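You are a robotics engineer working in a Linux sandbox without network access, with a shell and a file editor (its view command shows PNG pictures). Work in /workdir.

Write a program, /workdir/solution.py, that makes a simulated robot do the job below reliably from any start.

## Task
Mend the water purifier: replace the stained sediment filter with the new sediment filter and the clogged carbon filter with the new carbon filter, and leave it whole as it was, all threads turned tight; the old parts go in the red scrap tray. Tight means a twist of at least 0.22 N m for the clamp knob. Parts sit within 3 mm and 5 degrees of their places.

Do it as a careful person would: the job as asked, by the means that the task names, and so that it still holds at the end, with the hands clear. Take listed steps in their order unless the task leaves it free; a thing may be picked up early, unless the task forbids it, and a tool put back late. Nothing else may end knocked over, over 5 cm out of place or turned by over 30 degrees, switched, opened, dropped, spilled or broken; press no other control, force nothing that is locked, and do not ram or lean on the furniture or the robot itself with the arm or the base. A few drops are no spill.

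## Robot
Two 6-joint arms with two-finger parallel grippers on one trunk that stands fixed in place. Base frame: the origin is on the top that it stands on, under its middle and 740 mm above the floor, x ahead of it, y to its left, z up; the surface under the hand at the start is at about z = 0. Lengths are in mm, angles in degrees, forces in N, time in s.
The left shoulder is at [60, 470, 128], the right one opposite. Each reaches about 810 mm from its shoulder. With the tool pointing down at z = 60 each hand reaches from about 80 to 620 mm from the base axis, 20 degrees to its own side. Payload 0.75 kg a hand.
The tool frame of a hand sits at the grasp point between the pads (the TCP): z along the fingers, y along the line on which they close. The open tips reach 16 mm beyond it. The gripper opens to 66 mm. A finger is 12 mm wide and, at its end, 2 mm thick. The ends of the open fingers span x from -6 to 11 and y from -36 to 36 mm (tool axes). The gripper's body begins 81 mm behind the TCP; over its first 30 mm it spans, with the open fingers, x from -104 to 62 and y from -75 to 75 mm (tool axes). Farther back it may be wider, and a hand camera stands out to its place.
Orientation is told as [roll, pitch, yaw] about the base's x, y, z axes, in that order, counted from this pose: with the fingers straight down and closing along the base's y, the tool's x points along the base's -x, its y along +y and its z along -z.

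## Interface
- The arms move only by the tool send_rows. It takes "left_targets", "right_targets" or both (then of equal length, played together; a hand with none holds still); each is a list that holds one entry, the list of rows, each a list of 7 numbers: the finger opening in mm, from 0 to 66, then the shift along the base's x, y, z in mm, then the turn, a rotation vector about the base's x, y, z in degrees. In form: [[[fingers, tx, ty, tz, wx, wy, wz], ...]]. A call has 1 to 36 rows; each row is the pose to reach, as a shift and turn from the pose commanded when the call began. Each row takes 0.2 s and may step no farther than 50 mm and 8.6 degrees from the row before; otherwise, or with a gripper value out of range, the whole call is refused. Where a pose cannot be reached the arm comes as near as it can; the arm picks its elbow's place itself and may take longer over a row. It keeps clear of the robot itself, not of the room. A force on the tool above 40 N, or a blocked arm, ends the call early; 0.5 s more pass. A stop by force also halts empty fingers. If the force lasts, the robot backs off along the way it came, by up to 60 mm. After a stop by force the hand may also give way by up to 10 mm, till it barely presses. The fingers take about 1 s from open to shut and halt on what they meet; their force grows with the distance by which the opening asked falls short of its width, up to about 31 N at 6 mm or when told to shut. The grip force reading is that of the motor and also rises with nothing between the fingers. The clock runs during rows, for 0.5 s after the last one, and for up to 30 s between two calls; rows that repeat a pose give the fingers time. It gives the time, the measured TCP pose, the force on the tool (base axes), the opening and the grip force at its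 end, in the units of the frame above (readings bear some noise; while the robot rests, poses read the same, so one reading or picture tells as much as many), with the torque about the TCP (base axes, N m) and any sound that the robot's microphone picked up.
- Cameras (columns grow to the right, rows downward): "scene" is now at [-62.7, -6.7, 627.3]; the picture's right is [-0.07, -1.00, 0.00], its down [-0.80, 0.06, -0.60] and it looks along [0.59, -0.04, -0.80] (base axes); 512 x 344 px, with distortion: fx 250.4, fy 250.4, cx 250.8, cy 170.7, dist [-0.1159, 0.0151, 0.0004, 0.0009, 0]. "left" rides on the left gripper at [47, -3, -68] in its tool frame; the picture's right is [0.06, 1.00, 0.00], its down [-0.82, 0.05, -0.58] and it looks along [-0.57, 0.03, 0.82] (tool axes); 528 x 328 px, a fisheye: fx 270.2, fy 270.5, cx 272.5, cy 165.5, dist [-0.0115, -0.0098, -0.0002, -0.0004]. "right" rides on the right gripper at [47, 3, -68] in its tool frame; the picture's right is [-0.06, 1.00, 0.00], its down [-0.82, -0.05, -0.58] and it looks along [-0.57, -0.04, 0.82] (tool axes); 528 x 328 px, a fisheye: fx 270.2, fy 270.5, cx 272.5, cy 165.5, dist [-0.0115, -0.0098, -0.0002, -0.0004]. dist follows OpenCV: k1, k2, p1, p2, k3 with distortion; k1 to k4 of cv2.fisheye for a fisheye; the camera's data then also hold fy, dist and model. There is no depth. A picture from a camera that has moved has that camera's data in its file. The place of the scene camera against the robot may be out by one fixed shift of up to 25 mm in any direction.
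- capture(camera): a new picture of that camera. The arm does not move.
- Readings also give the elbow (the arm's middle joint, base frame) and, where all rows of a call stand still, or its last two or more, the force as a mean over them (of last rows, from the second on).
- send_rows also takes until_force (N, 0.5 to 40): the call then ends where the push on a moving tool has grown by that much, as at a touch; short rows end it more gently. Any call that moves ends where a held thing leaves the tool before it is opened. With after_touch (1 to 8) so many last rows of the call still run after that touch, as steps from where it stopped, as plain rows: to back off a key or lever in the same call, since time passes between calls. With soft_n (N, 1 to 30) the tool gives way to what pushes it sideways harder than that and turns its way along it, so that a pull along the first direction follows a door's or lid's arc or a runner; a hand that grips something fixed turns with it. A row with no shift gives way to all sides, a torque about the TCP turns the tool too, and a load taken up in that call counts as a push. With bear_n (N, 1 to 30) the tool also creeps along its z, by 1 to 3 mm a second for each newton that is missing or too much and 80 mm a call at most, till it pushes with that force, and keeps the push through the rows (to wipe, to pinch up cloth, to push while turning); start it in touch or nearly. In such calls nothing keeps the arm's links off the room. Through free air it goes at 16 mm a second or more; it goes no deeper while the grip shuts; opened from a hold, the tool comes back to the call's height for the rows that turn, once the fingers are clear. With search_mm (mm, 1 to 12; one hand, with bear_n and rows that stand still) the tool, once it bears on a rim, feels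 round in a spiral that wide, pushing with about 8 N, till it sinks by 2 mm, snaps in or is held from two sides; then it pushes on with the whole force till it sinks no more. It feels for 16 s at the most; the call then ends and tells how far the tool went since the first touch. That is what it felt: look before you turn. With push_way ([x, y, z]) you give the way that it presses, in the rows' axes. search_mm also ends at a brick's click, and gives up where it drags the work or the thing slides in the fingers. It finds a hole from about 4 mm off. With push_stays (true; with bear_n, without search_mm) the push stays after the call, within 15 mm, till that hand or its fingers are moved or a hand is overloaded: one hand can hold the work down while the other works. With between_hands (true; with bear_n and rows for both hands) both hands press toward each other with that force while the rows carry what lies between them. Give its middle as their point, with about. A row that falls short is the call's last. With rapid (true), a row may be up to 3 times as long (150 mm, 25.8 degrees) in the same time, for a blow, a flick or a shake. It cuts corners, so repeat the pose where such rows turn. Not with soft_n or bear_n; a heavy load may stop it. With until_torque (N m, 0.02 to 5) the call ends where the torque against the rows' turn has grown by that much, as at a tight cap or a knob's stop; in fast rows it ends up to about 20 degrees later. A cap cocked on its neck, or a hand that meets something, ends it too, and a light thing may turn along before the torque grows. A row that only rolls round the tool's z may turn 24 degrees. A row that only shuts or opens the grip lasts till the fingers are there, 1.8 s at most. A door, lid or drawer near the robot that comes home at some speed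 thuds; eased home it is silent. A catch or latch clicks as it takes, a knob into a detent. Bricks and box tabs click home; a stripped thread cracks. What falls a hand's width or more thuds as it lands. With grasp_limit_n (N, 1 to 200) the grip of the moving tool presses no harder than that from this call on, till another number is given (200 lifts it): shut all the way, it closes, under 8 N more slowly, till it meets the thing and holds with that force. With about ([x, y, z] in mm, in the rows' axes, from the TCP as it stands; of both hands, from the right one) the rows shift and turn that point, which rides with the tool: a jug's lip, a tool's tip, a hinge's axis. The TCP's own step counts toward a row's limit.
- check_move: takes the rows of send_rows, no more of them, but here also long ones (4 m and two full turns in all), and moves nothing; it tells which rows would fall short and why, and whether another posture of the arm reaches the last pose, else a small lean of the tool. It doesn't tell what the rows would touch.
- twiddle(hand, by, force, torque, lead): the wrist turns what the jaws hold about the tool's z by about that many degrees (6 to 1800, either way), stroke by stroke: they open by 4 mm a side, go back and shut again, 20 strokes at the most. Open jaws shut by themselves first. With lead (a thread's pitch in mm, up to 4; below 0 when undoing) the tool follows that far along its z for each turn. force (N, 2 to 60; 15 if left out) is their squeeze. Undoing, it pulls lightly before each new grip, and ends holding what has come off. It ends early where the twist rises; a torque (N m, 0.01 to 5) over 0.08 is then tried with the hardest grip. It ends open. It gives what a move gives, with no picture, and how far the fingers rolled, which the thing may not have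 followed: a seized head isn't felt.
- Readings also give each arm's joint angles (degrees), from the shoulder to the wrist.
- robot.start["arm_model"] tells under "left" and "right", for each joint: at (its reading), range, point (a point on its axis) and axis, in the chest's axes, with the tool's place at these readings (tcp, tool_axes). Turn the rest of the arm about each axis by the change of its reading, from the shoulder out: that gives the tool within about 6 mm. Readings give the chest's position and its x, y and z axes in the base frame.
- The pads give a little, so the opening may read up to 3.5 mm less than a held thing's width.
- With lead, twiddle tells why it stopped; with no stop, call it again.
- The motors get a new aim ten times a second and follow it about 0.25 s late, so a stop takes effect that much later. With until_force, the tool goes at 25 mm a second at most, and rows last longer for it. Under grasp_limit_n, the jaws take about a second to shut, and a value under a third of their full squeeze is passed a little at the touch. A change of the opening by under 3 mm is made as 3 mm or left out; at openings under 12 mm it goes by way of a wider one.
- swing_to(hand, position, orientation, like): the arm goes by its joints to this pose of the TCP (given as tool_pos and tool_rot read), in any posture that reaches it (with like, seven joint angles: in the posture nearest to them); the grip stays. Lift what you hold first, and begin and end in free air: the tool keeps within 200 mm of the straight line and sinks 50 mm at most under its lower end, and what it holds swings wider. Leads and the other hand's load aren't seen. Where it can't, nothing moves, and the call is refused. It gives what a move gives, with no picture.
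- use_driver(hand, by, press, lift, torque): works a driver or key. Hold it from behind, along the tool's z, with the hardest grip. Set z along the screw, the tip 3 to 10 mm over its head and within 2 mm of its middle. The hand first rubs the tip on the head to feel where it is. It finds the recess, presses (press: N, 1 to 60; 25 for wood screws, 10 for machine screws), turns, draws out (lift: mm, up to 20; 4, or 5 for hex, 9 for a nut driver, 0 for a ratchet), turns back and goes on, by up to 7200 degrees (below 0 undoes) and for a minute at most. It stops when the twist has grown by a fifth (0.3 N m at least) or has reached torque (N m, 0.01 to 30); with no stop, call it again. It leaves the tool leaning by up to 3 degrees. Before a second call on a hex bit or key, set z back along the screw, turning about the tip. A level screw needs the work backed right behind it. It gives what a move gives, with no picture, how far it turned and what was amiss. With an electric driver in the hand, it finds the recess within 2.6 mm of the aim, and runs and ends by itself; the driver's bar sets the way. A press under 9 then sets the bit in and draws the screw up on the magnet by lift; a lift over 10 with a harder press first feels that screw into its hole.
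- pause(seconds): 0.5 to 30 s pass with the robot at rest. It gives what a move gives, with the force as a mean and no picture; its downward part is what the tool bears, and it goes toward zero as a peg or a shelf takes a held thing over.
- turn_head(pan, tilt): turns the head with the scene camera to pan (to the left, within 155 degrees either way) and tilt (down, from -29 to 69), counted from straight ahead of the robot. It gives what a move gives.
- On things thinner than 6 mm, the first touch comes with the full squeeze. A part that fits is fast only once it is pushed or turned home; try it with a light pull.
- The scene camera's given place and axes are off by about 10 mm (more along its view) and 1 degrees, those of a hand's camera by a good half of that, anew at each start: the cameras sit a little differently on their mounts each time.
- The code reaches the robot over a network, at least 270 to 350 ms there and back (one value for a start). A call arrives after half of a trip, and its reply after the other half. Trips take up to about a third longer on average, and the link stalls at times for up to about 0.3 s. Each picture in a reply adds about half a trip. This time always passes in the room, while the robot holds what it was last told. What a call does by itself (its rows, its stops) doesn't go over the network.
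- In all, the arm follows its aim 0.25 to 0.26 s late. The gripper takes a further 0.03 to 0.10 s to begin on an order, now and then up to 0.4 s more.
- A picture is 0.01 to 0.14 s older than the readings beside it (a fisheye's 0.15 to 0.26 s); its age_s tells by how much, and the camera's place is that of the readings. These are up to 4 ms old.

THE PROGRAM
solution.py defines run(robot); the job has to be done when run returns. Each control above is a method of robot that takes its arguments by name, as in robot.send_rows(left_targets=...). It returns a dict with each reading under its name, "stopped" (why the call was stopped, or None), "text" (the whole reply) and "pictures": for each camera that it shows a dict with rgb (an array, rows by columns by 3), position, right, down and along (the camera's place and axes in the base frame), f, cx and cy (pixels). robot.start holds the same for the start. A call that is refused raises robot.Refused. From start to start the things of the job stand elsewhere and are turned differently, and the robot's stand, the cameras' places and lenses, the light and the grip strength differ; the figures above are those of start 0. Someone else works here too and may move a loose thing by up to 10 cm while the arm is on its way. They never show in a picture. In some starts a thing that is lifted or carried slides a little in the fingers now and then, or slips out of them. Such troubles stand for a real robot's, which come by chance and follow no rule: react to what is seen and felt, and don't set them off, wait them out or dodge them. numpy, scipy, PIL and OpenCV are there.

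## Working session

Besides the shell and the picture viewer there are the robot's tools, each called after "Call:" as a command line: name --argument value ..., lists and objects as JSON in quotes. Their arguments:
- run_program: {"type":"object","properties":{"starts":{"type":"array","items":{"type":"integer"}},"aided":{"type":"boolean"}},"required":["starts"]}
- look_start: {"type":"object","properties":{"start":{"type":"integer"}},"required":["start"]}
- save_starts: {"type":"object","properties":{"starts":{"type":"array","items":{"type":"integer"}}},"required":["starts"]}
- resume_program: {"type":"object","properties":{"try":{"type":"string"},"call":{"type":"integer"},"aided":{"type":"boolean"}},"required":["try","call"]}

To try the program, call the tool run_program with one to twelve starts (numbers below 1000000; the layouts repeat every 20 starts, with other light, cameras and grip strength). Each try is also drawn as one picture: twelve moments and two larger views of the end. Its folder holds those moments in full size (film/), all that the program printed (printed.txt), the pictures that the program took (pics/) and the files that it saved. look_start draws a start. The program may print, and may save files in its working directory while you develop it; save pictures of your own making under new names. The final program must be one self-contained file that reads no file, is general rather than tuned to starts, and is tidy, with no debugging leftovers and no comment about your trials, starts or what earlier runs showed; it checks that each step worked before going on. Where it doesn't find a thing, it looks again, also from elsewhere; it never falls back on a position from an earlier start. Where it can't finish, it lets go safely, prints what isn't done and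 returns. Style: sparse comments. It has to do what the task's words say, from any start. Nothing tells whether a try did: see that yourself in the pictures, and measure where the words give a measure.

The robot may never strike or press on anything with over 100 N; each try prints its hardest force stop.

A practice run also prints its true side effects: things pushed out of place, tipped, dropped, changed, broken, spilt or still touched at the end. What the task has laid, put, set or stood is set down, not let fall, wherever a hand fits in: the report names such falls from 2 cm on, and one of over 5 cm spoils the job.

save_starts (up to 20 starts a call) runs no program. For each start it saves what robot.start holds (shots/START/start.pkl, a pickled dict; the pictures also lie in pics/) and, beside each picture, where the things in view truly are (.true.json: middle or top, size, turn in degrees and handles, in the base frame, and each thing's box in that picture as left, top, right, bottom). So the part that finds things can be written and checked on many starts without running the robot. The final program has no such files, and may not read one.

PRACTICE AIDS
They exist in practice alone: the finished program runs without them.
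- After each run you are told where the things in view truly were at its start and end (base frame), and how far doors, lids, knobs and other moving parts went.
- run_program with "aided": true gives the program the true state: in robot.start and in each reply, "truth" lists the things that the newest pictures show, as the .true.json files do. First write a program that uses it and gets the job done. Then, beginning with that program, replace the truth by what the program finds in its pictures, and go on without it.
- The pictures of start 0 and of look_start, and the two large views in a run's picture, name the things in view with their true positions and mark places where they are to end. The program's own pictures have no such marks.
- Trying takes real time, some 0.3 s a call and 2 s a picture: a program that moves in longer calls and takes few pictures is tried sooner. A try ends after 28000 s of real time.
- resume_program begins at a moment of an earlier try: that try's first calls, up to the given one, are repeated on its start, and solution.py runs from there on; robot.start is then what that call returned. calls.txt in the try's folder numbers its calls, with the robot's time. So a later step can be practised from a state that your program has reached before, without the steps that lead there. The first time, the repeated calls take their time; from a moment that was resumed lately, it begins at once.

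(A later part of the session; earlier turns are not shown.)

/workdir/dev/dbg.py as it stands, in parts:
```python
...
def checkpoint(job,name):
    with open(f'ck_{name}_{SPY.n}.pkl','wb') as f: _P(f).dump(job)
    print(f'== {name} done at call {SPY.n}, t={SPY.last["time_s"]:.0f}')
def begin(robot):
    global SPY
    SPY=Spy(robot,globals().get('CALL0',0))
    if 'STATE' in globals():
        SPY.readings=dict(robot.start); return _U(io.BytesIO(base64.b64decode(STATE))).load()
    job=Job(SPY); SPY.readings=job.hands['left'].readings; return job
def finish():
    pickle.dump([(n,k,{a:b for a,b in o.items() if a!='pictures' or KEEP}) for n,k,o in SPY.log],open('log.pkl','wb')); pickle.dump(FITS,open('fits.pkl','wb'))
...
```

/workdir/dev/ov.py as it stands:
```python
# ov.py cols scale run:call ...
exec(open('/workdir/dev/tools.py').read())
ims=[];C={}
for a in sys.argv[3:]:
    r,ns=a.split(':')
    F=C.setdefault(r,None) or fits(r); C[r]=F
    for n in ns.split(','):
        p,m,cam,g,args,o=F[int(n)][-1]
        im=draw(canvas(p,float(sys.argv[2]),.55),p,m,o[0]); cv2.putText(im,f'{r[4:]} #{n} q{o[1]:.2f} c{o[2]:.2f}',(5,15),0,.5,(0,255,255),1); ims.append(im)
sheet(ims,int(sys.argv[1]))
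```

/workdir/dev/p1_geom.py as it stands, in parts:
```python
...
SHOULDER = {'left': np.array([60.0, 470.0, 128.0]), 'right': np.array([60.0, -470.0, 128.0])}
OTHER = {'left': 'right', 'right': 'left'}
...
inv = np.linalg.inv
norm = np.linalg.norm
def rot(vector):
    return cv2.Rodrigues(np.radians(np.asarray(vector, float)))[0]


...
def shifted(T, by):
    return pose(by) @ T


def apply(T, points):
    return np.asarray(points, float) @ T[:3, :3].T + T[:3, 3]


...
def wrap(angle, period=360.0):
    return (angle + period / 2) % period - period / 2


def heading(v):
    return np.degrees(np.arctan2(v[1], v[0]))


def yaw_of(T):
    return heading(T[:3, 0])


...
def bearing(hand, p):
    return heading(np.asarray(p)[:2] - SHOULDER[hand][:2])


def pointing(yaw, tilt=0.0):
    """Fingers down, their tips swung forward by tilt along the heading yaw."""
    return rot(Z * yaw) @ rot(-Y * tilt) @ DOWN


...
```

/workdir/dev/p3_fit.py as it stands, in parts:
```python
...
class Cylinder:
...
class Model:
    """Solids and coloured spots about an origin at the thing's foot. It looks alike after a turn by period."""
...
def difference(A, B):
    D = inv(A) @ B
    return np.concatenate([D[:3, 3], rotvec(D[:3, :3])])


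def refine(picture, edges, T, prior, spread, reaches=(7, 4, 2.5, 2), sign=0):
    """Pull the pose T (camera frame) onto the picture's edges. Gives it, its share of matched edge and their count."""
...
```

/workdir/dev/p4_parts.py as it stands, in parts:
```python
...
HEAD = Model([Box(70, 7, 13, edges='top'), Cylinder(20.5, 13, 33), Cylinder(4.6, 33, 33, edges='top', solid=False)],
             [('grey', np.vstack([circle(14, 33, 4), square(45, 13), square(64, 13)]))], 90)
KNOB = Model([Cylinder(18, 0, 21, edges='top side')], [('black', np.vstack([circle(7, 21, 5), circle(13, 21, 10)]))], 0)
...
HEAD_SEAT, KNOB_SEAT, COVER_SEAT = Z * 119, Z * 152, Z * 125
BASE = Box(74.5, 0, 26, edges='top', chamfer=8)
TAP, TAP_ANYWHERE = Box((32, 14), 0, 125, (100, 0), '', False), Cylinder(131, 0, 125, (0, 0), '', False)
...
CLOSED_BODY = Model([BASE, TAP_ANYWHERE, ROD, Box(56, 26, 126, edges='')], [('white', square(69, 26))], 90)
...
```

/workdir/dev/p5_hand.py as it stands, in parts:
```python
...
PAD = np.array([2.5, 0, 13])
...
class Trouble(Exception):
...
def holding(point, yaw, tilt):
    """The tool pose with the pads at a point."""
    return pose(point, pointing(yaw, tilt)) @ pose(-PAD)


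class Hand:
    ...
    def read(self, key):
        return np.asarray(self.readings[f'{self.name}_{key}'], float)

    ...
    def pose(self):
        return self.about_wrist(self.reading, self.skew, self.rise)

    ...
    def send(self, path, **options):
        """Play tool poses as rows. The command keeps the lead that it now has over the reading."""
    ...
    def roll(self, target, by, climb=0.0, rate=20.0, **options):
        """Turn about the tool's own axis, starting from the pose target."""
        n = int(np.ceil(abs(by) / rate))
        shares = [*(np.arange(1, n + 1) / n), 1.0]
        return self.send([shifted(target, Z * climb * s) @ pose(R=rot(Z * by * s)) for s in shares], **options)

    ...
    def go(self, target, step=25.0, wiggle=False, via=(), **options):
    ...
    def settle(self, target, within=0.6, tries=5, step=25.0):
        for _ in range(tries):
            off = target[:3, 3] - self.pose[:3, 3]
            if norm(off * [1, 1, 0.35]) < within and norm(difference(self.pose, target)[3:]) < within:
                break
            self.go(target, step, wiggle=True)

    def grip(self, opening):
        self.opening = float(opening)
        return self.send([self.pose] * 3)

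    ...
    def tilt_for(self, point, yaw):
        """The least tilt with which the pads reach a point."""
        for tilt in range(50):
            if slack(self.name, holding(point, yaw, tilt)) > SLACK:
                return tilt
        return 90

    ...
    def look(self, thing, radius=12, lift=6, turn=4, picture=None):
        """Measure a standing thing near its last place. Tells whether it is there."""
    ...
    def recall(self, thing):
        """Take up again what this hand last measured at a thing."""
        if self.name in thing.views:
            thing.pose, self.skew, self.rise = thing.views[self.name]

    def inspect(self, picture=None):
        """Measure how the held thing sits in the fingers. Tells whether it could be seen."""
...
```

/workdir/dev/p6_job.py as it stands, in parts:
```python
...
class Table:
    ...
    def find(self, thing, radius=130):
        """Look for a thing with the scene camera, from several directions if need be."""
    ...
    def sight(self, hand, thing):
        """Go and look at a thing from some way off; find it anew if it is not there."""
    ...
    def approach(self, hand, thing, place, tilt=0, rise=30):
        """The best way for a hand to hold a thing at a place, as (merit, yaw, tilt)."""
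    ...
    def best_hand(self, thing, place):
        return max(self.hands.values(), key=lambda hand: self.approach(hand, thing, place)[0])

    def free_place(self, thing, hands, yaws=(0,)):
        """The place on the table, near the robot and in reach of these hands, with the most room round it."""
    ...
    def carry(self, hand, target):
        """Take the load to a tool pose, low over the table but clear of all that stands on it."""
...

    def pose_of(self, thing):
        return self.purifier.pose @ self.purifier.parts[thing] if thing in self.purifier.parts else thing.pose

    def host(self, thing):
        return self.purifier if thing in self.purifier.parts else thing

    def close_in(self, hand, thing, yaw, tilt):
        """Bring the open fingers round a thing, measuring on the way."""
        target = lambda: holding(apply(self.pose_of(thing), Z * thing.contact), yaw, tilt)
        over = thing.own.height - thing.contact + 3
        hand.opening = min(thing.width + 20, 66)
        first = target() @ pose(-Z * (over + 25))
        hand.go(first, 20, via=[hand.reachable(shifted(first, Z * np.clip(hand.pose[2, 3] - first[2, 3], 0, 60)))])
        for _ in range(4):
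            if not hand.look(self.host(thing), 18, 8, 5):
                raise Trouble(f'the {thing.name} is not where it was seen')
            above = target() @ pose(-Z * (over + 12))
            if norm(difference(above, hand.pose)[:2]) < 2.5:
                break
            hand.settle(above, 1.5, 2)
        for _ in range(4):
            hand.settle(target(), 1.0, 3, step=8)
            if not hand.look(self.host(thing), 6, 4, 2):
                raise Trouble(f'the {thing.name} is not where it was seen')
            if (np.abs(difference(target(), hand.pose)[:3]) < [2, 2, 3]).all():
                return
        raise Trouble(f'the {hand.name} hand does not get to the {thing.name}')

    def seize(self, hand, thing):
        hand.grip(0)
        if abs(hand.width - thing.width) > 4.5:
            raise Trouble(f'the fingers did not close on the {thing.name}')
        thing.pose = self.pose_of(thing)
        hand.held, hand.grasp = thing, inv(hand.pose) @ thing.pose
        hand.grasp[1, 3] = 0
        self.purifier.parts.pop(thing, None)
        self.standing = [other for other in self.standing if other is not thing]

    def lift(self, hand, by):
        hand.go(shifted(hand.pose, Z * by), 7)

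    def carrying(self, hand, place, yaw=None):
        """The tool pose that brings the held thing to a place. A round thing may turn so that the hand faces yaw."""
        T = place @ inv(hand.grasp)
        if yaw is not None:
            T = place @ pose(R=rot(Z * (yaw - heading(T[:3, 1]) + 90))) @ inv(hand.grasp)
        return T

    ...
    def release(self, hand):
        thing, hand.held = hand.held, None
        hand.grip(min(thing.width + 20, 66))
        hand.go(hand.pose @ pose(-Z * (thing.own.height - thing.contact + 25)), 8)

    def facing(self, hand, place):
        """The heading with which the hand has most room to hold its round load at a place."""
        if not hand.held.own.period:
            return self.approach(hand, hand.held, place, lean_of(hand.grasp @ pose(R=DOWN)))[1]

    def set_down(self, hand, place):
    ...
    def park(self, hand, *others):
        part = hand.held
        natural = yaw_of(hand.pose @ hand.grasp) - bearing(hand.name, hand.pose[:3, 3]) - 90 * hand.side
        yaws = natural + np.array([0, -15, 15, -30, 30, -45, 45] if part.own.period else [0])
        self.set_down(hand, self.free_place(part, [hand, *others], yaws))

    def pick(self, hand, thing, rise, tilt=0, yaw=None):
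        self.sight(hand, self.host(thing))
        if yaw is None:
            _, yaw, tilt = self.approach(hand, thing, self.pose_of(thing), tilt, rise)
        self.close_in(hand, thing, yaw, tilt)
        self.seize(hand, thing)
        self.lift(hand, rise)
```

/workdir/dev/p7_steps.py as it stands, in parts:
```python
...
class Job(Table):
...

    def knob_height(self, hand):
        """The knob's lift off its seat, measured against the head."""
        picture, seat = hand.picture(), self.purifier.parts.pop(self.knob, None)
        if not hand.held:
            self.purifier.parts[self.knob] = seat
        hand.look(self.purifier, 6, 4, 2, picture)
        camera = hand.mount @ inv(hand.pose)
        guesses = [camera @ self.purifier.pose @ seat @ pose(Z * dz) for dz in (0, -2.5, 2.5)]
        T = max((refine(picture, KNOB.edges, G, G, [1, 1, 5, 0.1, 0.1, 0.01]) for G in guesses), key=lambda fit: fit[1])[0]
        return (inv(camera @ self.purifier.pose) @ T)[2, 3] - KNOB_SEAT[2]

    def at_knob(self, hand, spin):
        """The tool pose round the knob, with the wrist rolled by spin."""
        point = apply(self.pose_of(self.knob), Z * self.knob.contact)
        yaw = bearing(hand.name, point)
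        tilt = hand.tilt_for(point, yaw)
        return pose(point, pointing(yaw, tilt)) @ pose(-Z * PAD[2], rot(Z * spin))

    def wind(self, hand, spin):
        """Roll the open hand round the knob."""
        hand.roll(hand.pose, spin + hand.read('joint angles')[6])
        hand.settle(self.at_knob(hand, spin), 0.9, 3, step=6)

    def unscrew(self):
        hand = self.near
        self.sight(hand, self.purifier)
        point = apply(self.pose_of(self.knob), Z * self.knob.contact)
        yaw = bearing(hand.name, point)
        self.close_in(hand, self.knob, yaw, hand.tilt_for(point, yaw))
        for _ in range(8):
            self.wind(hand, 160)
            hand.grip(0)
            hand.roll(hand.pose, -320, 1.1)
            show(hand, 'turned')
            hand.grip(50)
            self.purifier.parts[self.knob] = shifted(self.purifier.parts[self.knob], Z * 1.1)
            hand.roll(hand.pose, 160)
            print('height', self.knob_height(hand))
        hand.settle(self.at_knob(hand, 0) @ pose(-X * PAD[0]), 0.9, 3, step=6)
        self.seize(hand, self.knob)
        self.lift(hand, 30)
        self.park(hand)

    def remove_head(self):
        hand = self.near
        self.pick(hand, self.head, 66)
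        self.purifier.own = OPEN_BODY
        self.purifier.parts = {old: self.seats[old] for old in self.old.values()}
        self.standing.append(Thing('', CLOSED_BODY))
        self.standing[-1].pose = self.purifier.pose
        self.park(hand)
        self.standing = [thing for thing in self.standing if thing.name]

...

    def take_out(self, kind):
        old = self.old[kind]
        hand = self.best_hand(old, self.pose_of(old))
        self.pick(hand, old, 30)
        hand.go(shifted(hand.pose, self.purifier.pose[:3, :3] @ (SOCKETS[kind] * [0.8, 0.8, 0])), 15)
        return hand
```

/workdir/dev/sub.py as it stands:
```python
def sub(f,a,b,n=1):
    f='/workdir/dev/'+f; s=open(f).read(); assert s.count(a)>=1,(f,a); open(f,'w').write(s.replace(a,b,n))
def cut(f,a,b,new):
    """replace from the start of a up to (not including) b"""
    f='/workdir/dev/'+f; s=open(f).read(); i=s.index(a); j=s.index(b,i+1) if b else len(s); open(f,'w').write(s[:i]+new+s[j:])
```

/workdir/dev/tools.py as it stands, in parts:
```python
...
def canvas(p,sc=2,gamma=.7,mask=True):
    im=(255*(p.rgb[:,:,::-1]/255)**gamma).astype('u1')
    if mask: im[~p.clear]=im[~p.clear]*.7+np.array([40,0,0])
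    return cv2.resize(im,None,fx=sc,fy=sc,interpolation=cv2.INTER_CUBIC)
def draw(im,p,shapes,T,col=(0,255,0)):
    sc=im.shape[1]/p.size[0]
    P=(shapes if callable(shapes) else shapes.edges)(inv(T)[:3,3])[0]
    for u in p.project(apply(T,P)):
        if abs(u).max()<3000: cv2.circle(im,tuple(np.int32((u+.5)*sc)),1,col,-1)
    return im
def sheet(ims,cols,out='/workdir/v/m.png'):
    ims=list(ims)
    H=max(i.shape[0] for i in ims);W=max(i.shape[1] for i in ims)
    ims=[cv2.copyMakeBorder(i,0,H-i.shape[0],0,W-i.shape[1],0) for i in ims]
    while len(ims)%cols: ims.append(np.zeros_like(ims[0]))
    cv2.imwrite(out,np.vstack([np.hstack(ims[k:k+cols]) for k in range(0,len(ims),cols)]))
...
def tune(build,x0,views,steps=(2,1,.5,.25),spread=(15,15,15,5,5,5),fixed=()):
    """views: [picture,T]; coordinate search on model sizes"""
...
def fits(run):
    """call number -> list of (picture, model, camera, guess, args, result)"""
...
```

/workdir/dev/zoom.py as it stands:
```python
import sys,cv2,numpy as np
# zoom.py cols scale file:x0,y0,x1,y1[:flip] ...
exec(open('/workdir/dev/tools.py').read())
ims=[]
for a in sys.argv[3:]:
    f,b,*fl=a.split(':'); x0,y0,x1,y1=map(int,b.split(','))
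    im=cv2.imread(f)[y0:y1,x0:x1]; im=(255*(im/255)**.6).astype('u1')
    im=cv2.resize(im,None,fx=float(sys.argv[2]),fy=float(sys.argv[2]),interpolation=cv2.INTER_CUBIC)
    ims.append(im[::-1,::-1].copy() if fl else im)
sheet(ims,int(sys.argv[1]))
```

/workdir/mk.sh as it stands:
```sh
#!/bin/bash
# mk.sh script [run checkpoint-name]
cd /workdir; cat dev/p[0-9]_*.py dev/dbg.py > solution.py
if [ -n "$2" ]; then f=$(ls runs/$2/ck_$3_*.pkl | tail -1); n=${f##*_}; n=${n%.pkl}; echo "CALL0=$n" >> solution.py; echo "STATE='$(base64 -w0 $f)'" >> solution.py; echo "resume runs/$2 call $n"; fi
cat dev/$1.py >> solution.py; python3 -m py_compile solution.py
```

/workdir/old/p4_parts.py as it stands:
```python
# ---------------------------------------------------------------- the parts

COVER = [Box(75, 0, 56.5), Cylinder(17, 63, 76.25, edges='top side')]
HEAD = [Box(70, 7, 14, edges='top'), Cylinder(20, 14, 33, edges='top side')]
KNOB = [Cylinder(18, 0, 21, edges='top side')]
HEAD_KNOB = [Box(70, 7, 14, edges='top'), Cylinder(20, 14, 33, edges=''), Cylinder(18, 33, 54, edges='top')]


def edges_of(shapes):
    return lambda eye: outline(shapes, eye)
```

```bash
cd /workdir && python3 - <<'E'
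exec(open('/workdir/dev/sub.py').read())
f='p6_job.py'
cut(f,'    def pose_of(self','    def close_in','''    def host(self, thing):
        return next((other for other in self.standing if thing in other.parts), thing)

    def pose_of(self, thing):
        host = self.host(thing)
        return host.pose @ host.parts.get(thing, np.eye(4))

''')
sub(f,"        self.purifier.parts.pop(thing, None)\n","        self.host(thing).parts.pop(thing, None)\n")
cut(f,'    def pick(self',None,'''    def pick(self, hand, thing, rise, tilt=0, turn=None):
        """Take a thing up. With turn, the hand's heading is that much from the thing's own."""
        self.sight(hand, self.host(thing))
        place = self.pose_of(thing)
        _, yaw, tilt = self.approach(hand, thing, place, tilt, rise)
        if turn is not None:
            off = wrap(yaw_of(place) + turn - yaw)
            yaw += off if abs(off) < 65 else wrap(off, 90)
        self.close_in(hand, thing, yaw, tilt)
        self.seize(hand, thing)
        self.lift(hand, rise)

    def bear(self, hand, seat, turns=(0,), force=3, **options):
        """Let the load sink onto what is under it. Gives its height over the seat."""
        start = hand.pose
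        middle = (start @ hand.grasp)[:3, 3]
        rows = [pose(middle, rot(Z * turn)) @ pose(-middle) @ start for turn in turns]
        reply = hand.send(rows, bear_n=force, push_way=[0, 0, -1], **options)
        print('        ', [l for l in reply['text'].split('\\n') if 'first touch' in l], (inv(seat) @ hand.pose @ hand.grasp)[:3, 3])
        return (hand.pose @ hand.grasp)[2, 3] - seat[2, 3]
''')
f='p7_steps.py'
cut(f,'    def knob_height','    def remove_head','''    def at_knob(self, hand, spin):
        """The tool pose round the knob, finger tips just over the head, with the wrist rolled by spin."""
        point = apply(self.purifier.pose, KNOB_SEAT + Z * self.knob.contact)
        yaw = bearing(hand.name, point)
        return pose(point, pointing(yaw, hand.tilt_for(point, yaw))) @ pose(-Z * PAD[2], rot(Z * spin))

    def knob_height(self, hand):
        """Measure the knob's lift off its seat, against the head."""
        picture, seat = hand.picture(), self.purifier.parts[self.knob]
        if not any(hand.look(self.purifier, *search, picture) for search in ((6, 4, 2), (18, 8, 12))):
            raise Trouble('the clamp knob cannot be made out')
        camera = hand.mount @ inv(hand.pose)
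        guesses = [camera @ self.purifier.pose @ seat @ pose(Z * dz) for dz in (0, -2.5, 2.5)]
        T = max((refine(picture, KNOB.edges, G, G, [1, 1, 5, 0.1, 0.1, 0.01]) for G in guesses), key=lambda fit: fit[1])[0]
        return (inv(camera @ self.purifier.pose) @ T)[2, 3] - KNOB_SEAT[2]

    def take_knob(self, hand, spin):
        """Roll the open hand to spin and shut it on the knob. Gives the knob's lift off its seat."""
        hand.roll(hand.pose, spin + hand.read('joint angles')[6])
        for _ in range(5):
            height = self.knob_height(hand)
            if (np.abs(difference(self.at_knob(hand, spin), hand.pose)[:3]) > [1.8, 1.8, 3]).any():
                hand.settle(self.at_knob(hand, spin), 1.0, 3, step=6)
                continue
            hand.grip(0)
            if abs(hand.width - self.knob.width) < 3:
                return height
            hand.grip(52)
            hand.go(shifted(hand.pose, Z * 4))
        raise Trouble('the fingers do not close on the clamp knob')

    def reach_knob(self, hand):
        self.sight(hand, self.purifier)
        point = apply(self.pose_of(self.knob), Z * self.knob.contact)
        yaw = bearing(hand.name, point)
        self.close_in(hand, self.knob, yaw, hand.tilt_for(point, yaw))

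    def unscrew(self):
        hand, parts = self.near, self.purifier.parts
        self.reach_knob(hand)
        for _ in range(14):
            expected = parts[self.knob][2, 3] - KNOB_SEAT[2]
            height = (self.take_knob(hand, SWEEP / 2) + expected) / 2 + PITCH * SWEEP / 360
            hand.roll(hand.pose, -SWEEP, PITCH * SWEEP / 360)
            parts[self.knob] = pose(KNOB_SEAT + Z * min(height, THREAD))
            print('height', height)
            if height > THREAD - 0.5 and self.comes_off(hand):
                hand.roll(hand.pose, SWEEP / 2)
                self.park(hand)
                return
            hand.grip(52)
        raise Trouble('the clamp knob does not come off')

    def comes_off(self, hand):
        """Pull lightly at the knob, and lift it off if it follows."""
        start, grasp = hand.pose, inv(hand.pose) @ self.pose_of(self.knob)
        seat = self.purifier.parts.pop(self.knob)
        hand.held, hand.grasp = self.knob, grasp
        hand.send([start] * 5, bear_n=2, push_way=[0, 0, 1])
        picture = hand.picture()
        hand.inspect(picture)
        hand.look(self.purifier, 8, 14, 4, picture)
        gap = (hand.pose @ hand.grasp)[2, 3] - KNOB_SEAT[2]
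        print('gap', gap, 'rose', hand.pose[2, 3] - start[2, 3])
        if gap > THREAD + 4:
            self.lift(hand, max(34 - gap, 1))
            return True
        hand.go(start, 3)
        hand.held, self.purifier.parts[self.knob] = None, seat
        return False

''')
cut(f,'    def take_out',None,'''    def take(self, hand, thing, goal):
        """Pick a filter up in a way that suits the place where it is to go."""
        socket = self.purifier.parts.get(thing)
        self.pick(hand, thing, 32 if socket is not None else 25, self.approach(hand, thing, goal)[2])
        if socket is not None:
            hand.go(shifted(hand.pose, self.purifier.pose[:3, :3] @ (socket[:3, 3] * [0.8, 0.8, 0])), 15)

    def fetch(self, thing, goal):
        """Get a filter into the hand that can bring it to the goal; the other hand may have to pass it over the table."""
        hand = self.best_hand(thing, goal)
        other = self.hands[OTHER[hand.name]]
        if self.approach(hand, thing, self.pose_of(thing))[0] < self.approach(other, thing, self.pose_of(thing))[0] - 5:
            stop = self.free_place(thing, [hand, other])
            self.take(other, thing, stop)
            self.set_down(other, stop)
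        self.take(hand, thing, goal)
        return hand

    def scrap_place(self, hand):
        """A corner of the scrap tray: the farthest one, or the one opposite what is already in it."""
        corners = [self.scrap.pose @ pose((x, y, 4)) for x in (-28, 28) for y in (-28, 28)]
        shunned = [self.pose_of(part)[:3, 3] for part in self.scrap.parts] or [SHOULDER[hand.name]]
        return max(corners, key=lambda corner: min(norm(corner[:3, 3] - at) for at in shunned))

    def discard(self, old):
        hand = self.fetch(old, self.scrap_place(self.best_hand(old, self.scrap.pose)))
        hand.recall(self.scrap)
        for _ in range(3):
            place = self.scrap_place(hand)
            self.carry(hand, shifted(self.carrying(hand, place, self.facing(hand, place)), Z * 55))
            if hand.look(self.scrap, 55, 15, 8):
                self.set_down(hand, self.scrap_place(hand))
                self.standing.remove(old)
                self.scrap.parts[old] = inv(self.scrap.pose) @ old.pose
                return
            self.find(self.scrap)
        raise Trouble('the scrap tray cannot be made out')

    def line_up(self, hand, at, height):
        """Hold the load at a height over its seat, measuring both."""
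        for _ in range(4):
            hand.settle(at(Z * height), 0.8, 2, step=12)
            picture = hand.picture()
            hand.inspect(picture)
            if not hand.look(self.purifier, 8, 5, 3, picture):
                raise Trouble('the purifier cannot be made out')
            if norm((at(Z * height) - hand.pose)[:2, 3]) < 1.2:
                break

    def insert(self, new):
        purifier, seat = self.purifier, self.seats[new]
        hand = self.fetch(new, purifier.pose @ seat)
        hand.recall(purifier)
        yaw = self.facing(hand, purifier.pose @ seat)
        at = lambda by: self.carrying(hand, purifier.pose @ shifted(seat, by), yaw)
        self.carry(hand, at(seat[:3, 3] * [0.8, 0.8, 0] + Z * 34))
        if not hand.look(purifier, 25, 10, 6):
            raise Trouble('the purifier is not where it was seen')
        for _ in range(3):
            self.line_up(hand, at, 24)
            left = self.bear(hand, purifier.pose @ seat, [0] * 12)
            if left > 6:
                left = self.bear(hand, purifier.pose @ seat, [0] * 3, search_mm=5)
            if left < 6:
                self.release(hand)
                purifier.parts[new] = seat
                hand.look(purifier)
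                return
        raise Trouble(f'the {new.name} does not go into its socket')

    def bring_over(self, hand, part, height):
        """Fetch a part that hides the purifier, and hold it over its seat by what the empty hand has measured there."""
        purifier, seat = self.purifier, self.seats[part]
        self.sight(hand, purifier)
        _, yaw, tilt = self.approach(hand, part, shifted(purifier.pose @ seat, Z * height), rise=12)
        for _ in range(2):
            hand.settle(holding(apply(purifier.pose @ seat, Z * (part.contact + height)), yaw, tilt), 1.5, 2)
            if not hand.look(purifier, 18, 8, 5):
                raise Trouble('the purifier is not where it was seen')
        self.pick(hand, part, 22, tilt, yaw - yaw_of(purifier.pose @ seat))
        hand.inspect()
        hand.recall(purifier)
        turn = heading((self.carrying(hand, purifier.pose @ seat))[:3, 1]) - 90 - yaw
        seat = seat @ pose(R=rot(-Z * 90 * np.round(wrap(turn) / 90)))
        at = lambda by: self.carrying(hand, purifier.pose @ shifted(seat, by))
        self.carry(hand, at(Z * (height + 14)))
        hand.inspect()
        hand.settle(at(Z * height), 0.7, 4, step=8)
        return seat

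    def fit_head(self):
        hand = self.near
        seat = self.bring_over(hand, self.head, 52)
        checkpoint(self, 'overhead')
        left = self.bear(hand, self.purifier.pose @ seat, [0] * 20)
        if left > 25:
            left = self.bear(hand, self.purifier.pose @ seat, [0] * 3, search_mm=6)
        left = self.bear(hand, self.purifier.pose @ seat, [0] * 8)
        self.release(hand)
        self.purifier.own, self.purifier.parts = CLOSED_BODY, {self.head: seat}
        hand.look(self.purifier)
''')
sub('p4_parts.py',"BASE = Box","PITCH, THREAD, SWEEP = 1.25, 7.5, 330.0\nBASE = Box")
E
cat > dev/e16.py <<'E'
def run(robot):
    job=begin(robot)
    try:
        job.head.own=HEAD
        job.discard(job.old['sediment']); checkpoint(job,'d1')
        job.insert(job.new['sediment']); checkpoint(job,'i1')
        job.discard(job.old['carbon']); checkpoint(job,'d2')
        job.insert(job.new['carbon']); checkpoint(job,'i2')
        job.fit_head(); checkpoint(job,'headon')
    finally: finish()
E
./mk.sh e16 018_start14 relay; cat > dev/pr.sh <<'E'
#!/bin/bash
# pr.sh run [from] [to] : printed lines, shortened
sed -n "/${2:-.}/,/${3:-ZZZZ}/p" /workdir/runs/$1/printed.txt | sed 's/watepuri\[[^]]*\]y[-0-9]*t[0-9]* //; s/^ *//; s/ filter//; s/: the force on the tool changed.*//; s/\[ */[/g; s/  */ /g' | cut -c1-${W:-170}
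E
chmod +x dev/pr.sh
```

```text
resume runs/018_start14 call 169
```

Call:
resume_program --try "runs/018_start14" --call 169 --aided true

```text
start 14: the program crashed; ended at 512 s after 31 calls; force stops 0; side effects: wp old sediment is still touched; picture: runs/020_start14/film.png
truly, at the start (base frame, mm): water purifier middle [304.0, -10.0, 83.0], turned -70.0 degrees; new sediment filter middle [364.0, 335.0, 54.0], turned 40.0 degrees; new carbon filter middle [383.0, 266.0, 54.0], turned -89.0 degrees; purifier cover middle [295.0, 16.0, 164.0], turned -70.0 degrees; stained sediment filter middle [246.0, 39.0, 76.0], turned -70.0 degrees; clogged carbon filter middle [272.0, -33.0, 76.0], turned -70.0 degrees; scrap top [324.0, -313.0, 4.0], turned -116.0 degrees; red scrap tray middle [324.0, -313.0, 15.0], turned -116.0 degrees; purple spares tray middle [382.0, 302.0, 7.0], turned -89.0 degrees; purifier leaflet middle [603.0, -51.0, 133.0], turned -88.0 degrees
truly, at the end (base frame, mm): water purifier middle [304.0, -10.0, 83.0], turned -70.0 degrees; new sediment filter middle [364.0, 335.0, 54.0], turned 40.0 degrees; new carbon filter middle [383.0, 266.0, 54.0], turned -89.0 degrees; membrane filter middle [343.0, -7.0, 76.0], turned -70.0 degrees; mineral filter middle [318.0, 65.0, 76.0], turned -70.0 degrees; filter head middle [161.0, 255.0, 17.0], turned -82.0 degrees; purifier cover middle [34.0, -210.0, 39.0], turned -78.0 degrees; clamp knob middle [18.0, 207.0, 11.0], turned -94.0 degrees; stained sediment filter middle [262.0, -406.0, 263.0], turned 159.0 degrees; clogged carbon filter middle [272.0, -32.0, 76.0], turned -70.0 degrees; scrap top [324.0, -313.0, 4.0], turned -116.0 degrees; red scrap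 tray middle [324.0, -313.0, 15.0], turned -116.0 degrees; purple spares tray middle [382.0, 302.0, 7.0], turned -89.0 degrees; blue shorts middle [511.0, 528.0, 34.0], its own corners (two of the hem, then the upper outer ends) [[521.0, 574.0, 1.0], [392.0, 565.0, 1.0], [393.0, 460.0, 6.0], [541.0, 435.0, 2.0]], the middle of its top edge [435.0, 508.0, 1.0], 18% lying open
4 c1.00 0.3s [137.1 -46.8] y-145.8 d [-2.  -2.3] skew [0.9 1.7] rise 10.9 staisedi[143, -56, 50]y-143t0
      look #178 r stained sediment filter ok q0.70 c1.00 0.4s [129.7 -53.8] y-145.8 d [-7.4 -7. ] skew [2.4 2.7] rise 3.3 staisedi[143, -56, 50]y-143t0
      look #180 r stained sediment filter ok q0.70 c1.00 0.4s [128.8 -53.6] y-145.8 d [-0.9  0.1] skew [2.6 2.8] rise 3.5 staisedi[143, -56, 50]y-143t0
      look #183 r stained sediment filter ok q0.74 c1.00 0.2s [126.5 -51.9] y-145.8 d [-2.3  1.7] skew [3.3 2.4] rise 2.1 staisedi[143, -56, 50]y-143t0
    close_in #183 t474 right [127.2 -49.7  88.6] z [ -0.6   0.1 -57.3] q6 2.3 F [-1.4 -0.4 -0.6] Tz -0.04 w 63.6
    seize #184 t476 right [127.2 -49.4  88.7] z [ -0.7   0.2 -57.3] q6 2.2 F [ 0.2 -0.3  0.2] Tz -0.05 w 42.8
    lift #185 t478 right [127.4 -51.4 104.1] z [ -1.1  -1.2 -57.3] q6 1.8 F [-1.   0.3 -4.4] Tz -0.08 w 42.8
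    carry #186 t483 right [ 361.9 -286.   151.9] z [  0.1   0.5 -57.3] q6 1.2 F [ 1.   0.4 -5.7] Tz -0.05 w 42.8
      look #187 r scrap tray FAIL q0.92 c0.00 1.3s [ 324.5 -303. ] y-24.9 d [0. 0.] skew [3.3 2.4] rise 2.1 redscra[324, -313, 15]y-116t0
      spot #190 scrap tray ok q0.90 c1.00 0.2s [ 324.4 -303.2    0. ] y-25 redscra[324, -313, 15]y-116t0
    carry #191 t494 right [ 358.5 -296.3  142.7] z [ -0.5   0.4 -57.3] q6 0.5 F [-5.5 -3.8 -4.6] Tz 0.03 w 42.8
      look #192 r scrap tray FAIL q0.93 c0.17 1.6s [ 324.4 -303.2] y-25.4 d [0. 0.] skew [3.3 2.4] rise 2.1 redscra[324, -313, 15]y-116t0
      spot #195 scrap tray ok q0.92 c1.00 0.3s [ 324.3 -303.2    0. ] y-25 redscra[324, -313, 15]y-116t0
    carry #196 t504 right [ 359.2 -296.6  144.4] z [ -0.9   0.3 -57.3] q6 0.1 F [-4.5 -2.2 -3.1] Tz -0.06 w 42.8
      look #197 r scrap tray FAIL q0.91 c0.16 1.4s [ 324.3 -303.2] y-25.0 d [0. 0.] skew [3.3 2.4] rise 2.1 redscra[324, -313, 15]y-116t0
      spot #200 scrap tray ok q0.90 c1.00 0.2s [ 324.2 -303.4    0. ] y-25 redscra[324, -313, 15]y-116t0
Traceback (most recent call last):
  File "solution.py", line 1366, in run
    job.discard(job.old['sediment']); checkpoint(job,'d1')
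    ~~~~~~~~~~~^^^^^^^^^^^^^^^^^^^^^
  File "solution.py", line 1217, in discard
    raise Trouble('the scrap tray cannot be made out')
<run_path>.Trouble: the scrap tray cannot be made out
```

```bash
cd /workdir && dev/pr.sh 020_start14 . '#178'; python3 dev/ov.py 3 1 020_start14:172,174,178,183,187,192
```

```text
look #173 r stained sediment ok q0.65 c1.00 0.5s [139.1 -44.5] y-145.8 d [-9.2 10.3] skew [1.2 2.1] rise 17.2 staisedi[143, -56, 50]y-143t0
look #175 r stained sediment ok q0.64 c1.00 0.3s [137.1 -46.8] y-145.8 d [-2. -2.3] skew [0.9 1.7] rise 10.9 staisedi[143, -56, 50]y-143t0
look #178 r stained sediment ok q0.70 c1.00 0.4s [129.7 -53.8] y-145.8 d [-7.4 -7. ] skew [2.4 2.7] rise 3.3 staisedi[143, -56, 50]y-143t0
look #180 r stained sediment ok q0.70 c1.00 0.4s [128.8 -53.6] y-145.8 d [-0.9 0.1] skew [2.6 2.8] rise 3.5 staisedi[143, -56, 50]y-143t0
look #183 r stained sediment ok q0.74 c1.00 0.2s [126.5 -51.9] y-145.8 d [-2.3 1.7] skew [3.3 2.4] rise 2.1 staisedi[143, -56, 50]y-143t0
close_in #183 t474 right [127.2 -49.7 88.6] z [-0.6 0.1 -57.3] q6 2.3 F [-1.4 -0.4 -0.6] Tz -0.04 w 63.6
seize #184 t476 right [127.2 -49.4 88.7] z [-0.7 0.2 -57.3] q6 2.2 F [0.2 -0.3 0.2] Tz -0.05 w 42.8
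lift #185 t478 right [127.4 -51.4 104.1] z [-1.1 -1.2 -57.3] q6 1.8 F [-1. 0.3 -4.4] Tz -0.08 w 42.8
carry #186 t483 right [361.9 -286. 151.9] z [0.1 0.5 -57.3] q6 1.2 F [1. 0.4 -5.7] Tz -0.05 w 42.8
look #187 r scrap tray FAIL q0.92 c0.00 1.3s [324.5 -303. ] y-24.9 d [0. 0.] skew [3.3 2.4] rise 2.1 redscra[324, -313, 15]y-116t0
spot #190 scrap tray ok q0.90 c1.00 0.2s [324.4 -303.2 0. ] y-25 redscra[324, -313, 15]y-116t0
carry #191 t494 right [358.5 -296.3 142.7] z [-0.5 0.4 -57.3] q6 0.5 F [-5.5 -3.8 -4.6] Tz 0.03 w 42.8
look #192 r scrap tray FAIL q0.93 c0.17 1.6s [324.4 -303.2] y-25.4 d [0. 0.] skew [3.3 2.4] rise 2.1 redscra[324, -313, 15]y-116t0
spot #195 scrap tray ok q0.92 c1.00 0.3s [324.3 -303.2 0. ] y-25 redscra[324, -313, 15]y-116t0
carry #196 t504 right [359.2 -296.6 144.4] z [-0.9 0.3 -57.3] q6 0.1 F [-4.5 -2.2 -3.1] Tz -0.06 w 42.8
look #197 r scrap tray FAIL q0.91 c0.16 1.4s [324.3 -303.2] y-25.0 d [0. 0.] skew [3.3 2.4] rise 2.1 redscra[324, -313, 15]y-116t0
spot #200 scrap tray ok q0.90 c1.00 0.2s [324.2 -303.4 0. ] y-25 redscra[324, -313, 15]y-116t0
Traceback (most recent call last):
File "<frozen runpy>", line 203, in _run_module_as_main
File "<frozen runpy>", line 88, in _run_code
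File "solution.py", line 1366, in run
job.discard(job.old['sediment']); checkpoint(job,'d1')
~~~~~~~~~~~^^^^^^^^^^^^^^^^^^^^^
File "solution.py", line 1217, in discard
raise Trouble('the scrap tray cannot be made out')
<run_path>.Trouble: the scrap tray cannot be made outTraceback (most recent call last):
  File "/workdir/dev/ov.py", line 8, in <module>
    p,m,cam,g,args,o=F[int(n)][-1]
                     ~^^^^^^^^
KeyError: 172
```

View /workdir/v/m.png

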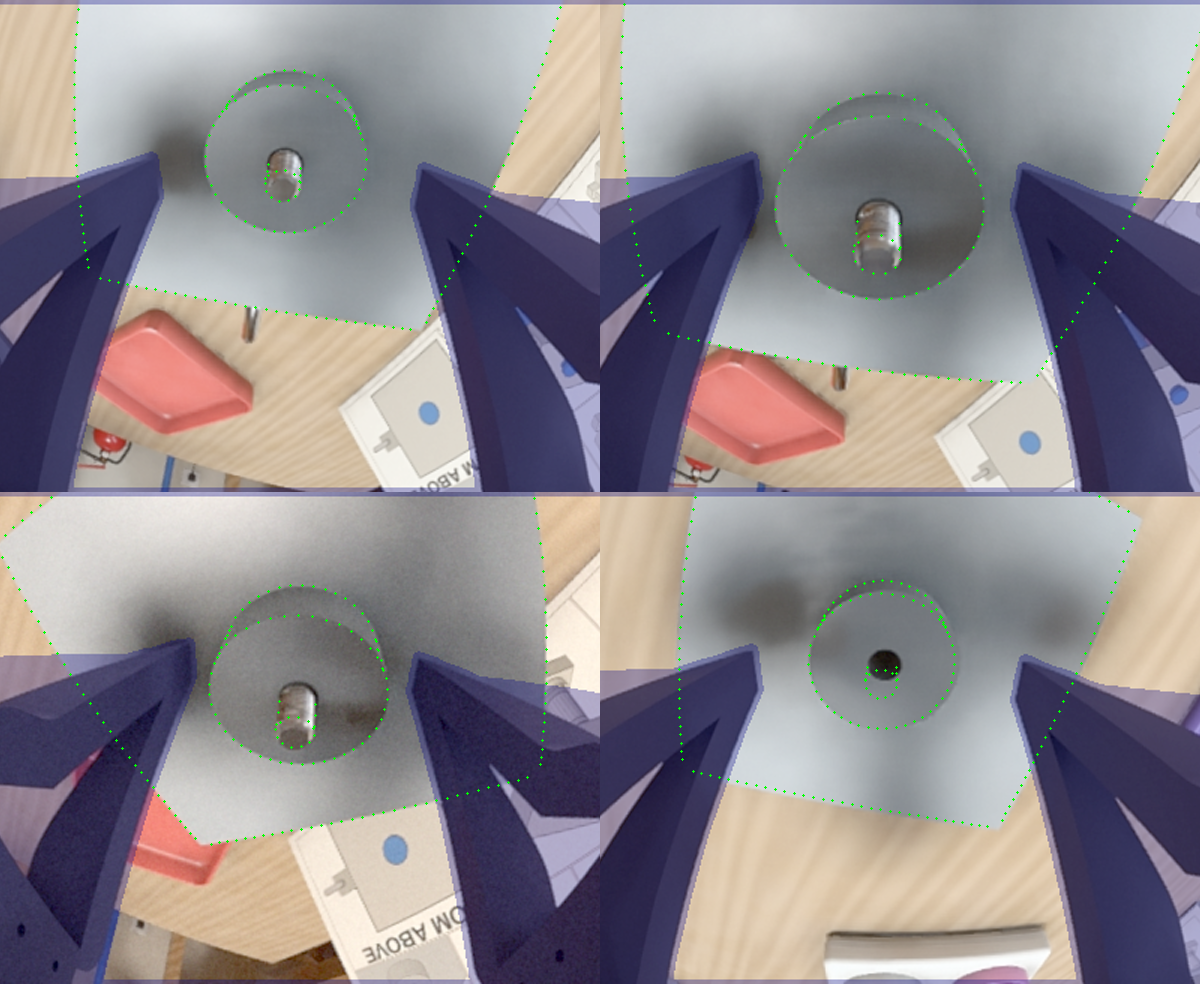

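```bash
cd /workdir && python3 dev/ov.py 3 1 020_start14:173,175,178,183,187,192
```

```text
(no output)
```

View /workdir/v/m.png

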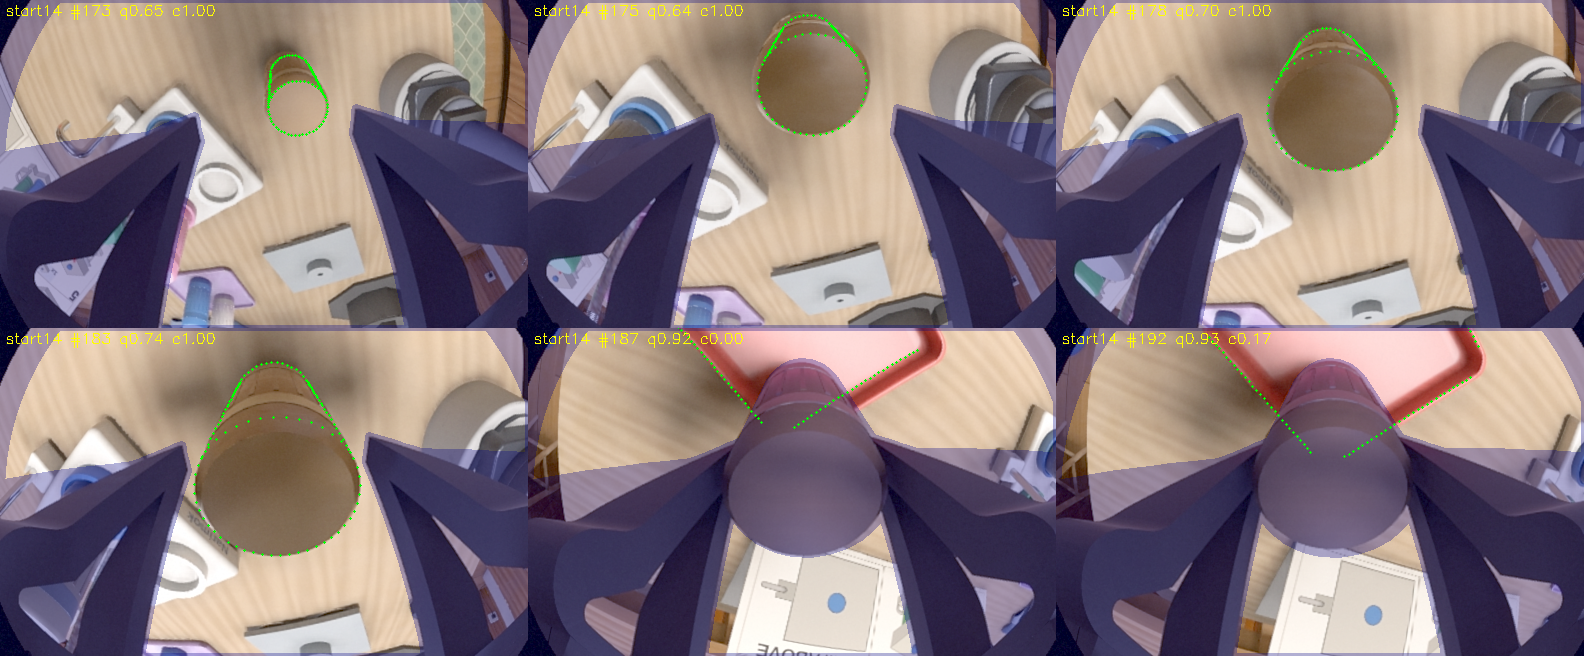

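```bash
cd /workdir && ls runs/019_start14/pics | grep png | tr '\n' ' '; P=runs/019_start14/pics; f=($(ls $P/*left.png)); python3 dev/zoom.py 3 2.2 runs/015_start14/pics/217_right.png:130,0,370,170:f ${f[1]}:150,0,390,170 ${f[2]}:150,0,390,170 ${f[4]}:150,0,390,230 ${f[6]}:150,0,390,230 ${f[7]}:150,0,390,230
```

```text
208_left.png 212_left.png 214_left.png 217_left.png 219_left.png 222_left.png 225_left.png 228_left.png 231_left.png 234_left.png 
```

View /workdir/v/m.png

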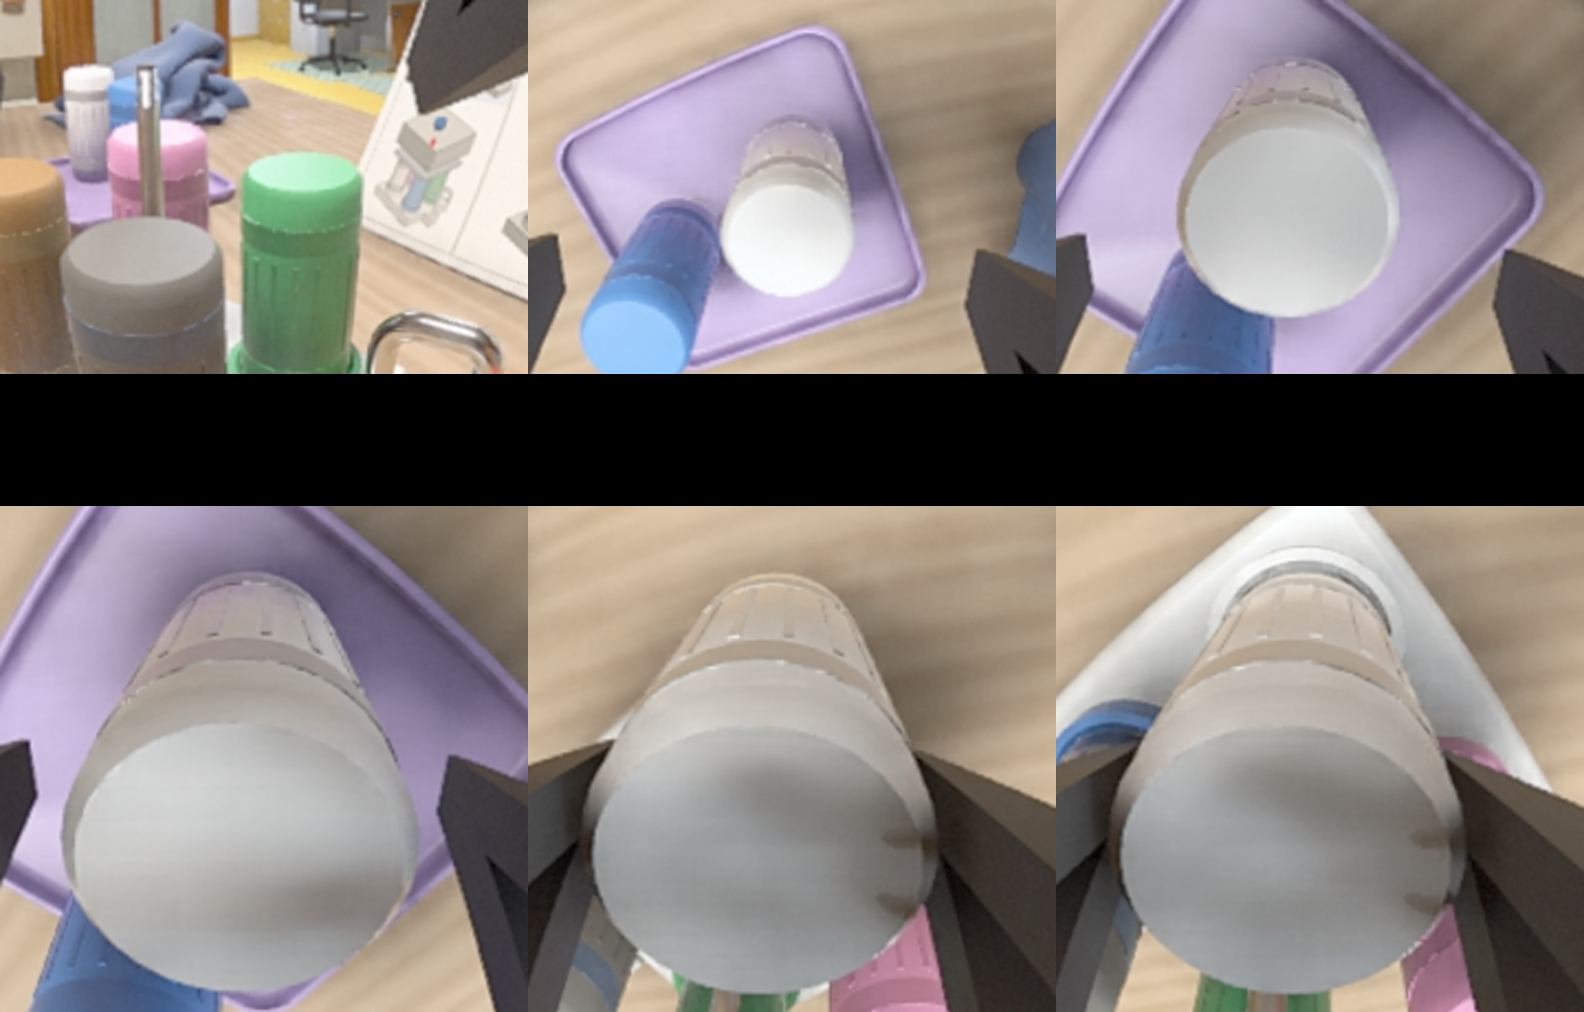

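```bash
cd /workdir && cat > dev/a12.py <<'E'
exec(open('/workdir/dev/tools.py').read())
V=[]
for run in ('019_start14','020_start14','018_start14','018_start5'):
    for n,l in fits(run).items():
        p,m,cam,g,a,o=l[-1]
        if p.fisheye and m.period==0 and m.height>90: V.append([p,o[0]]); print(run,n,(inv(cam)@o[0])[:3,3])
def build(rt,zs,zc,zb,rb):
    return Model([Cylinder(rb,0,zb,edges='side foot'),Cylinder(22,zc,zs,edges='side foot'),Cylinder(rb,zb,zc,edges='foot'),Cylinder(rt,zs,100,edges='top')],[],0)
for v in V:
    m=build(20,96,85,75,21.7); v[1]=max((refine(v[0],m.edges,G,G,[15,15,15,1,1,.01]) for G in (v[1]@pose(Z*d) for d in (0,4,8,-4))),key=lambda f:f[1])[0]
x=tune(build,dict(rt=20,zs=96,zc=85,zb=75,rb=21.7),V,spread=(15,15,15,1,1,.01),steps=(2,1,.5,.25))
m=build(**x)
sheet([draw(canvas(p,2,.55),p,m,T)[:500,300:800] for p,T in V[:9]],3)
print([round(refine(p,m.edges,T,T,[15,15,15,1,1,.01])[1],2) for p,T in V])
E
python3 dev/a12.py | tail -5
```

```text
2 {'rt': 20, 'zs': 94, 'zc': 85, 'zb': 73, 'rb': 21.7} 0.7419
1 {'rt': 19, 'zs': 95, 'zc': 87, 'zb': 74, 'rb': 21.7} 0.7879
0.5 {'rt': 19, 'zs': 95.5, 'zc': 87, 'zb': 74, 'rb': 21.7} 0.7881
0.25 {'rt': 19.25, 'zs': 96.0, 'zc': 85.75, 'zb': 74, 'rb': 21.7} 0.7955
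[np.float64(0.82), np.float64(0.76), np.float64(0.76), np.float64(0.79), np.float64(0.84), np.float64(0.79), np.float64(0.81), np.float64(0.8), np.float64(0.8), np.float64(0.76), np.float64(0.81)]
```

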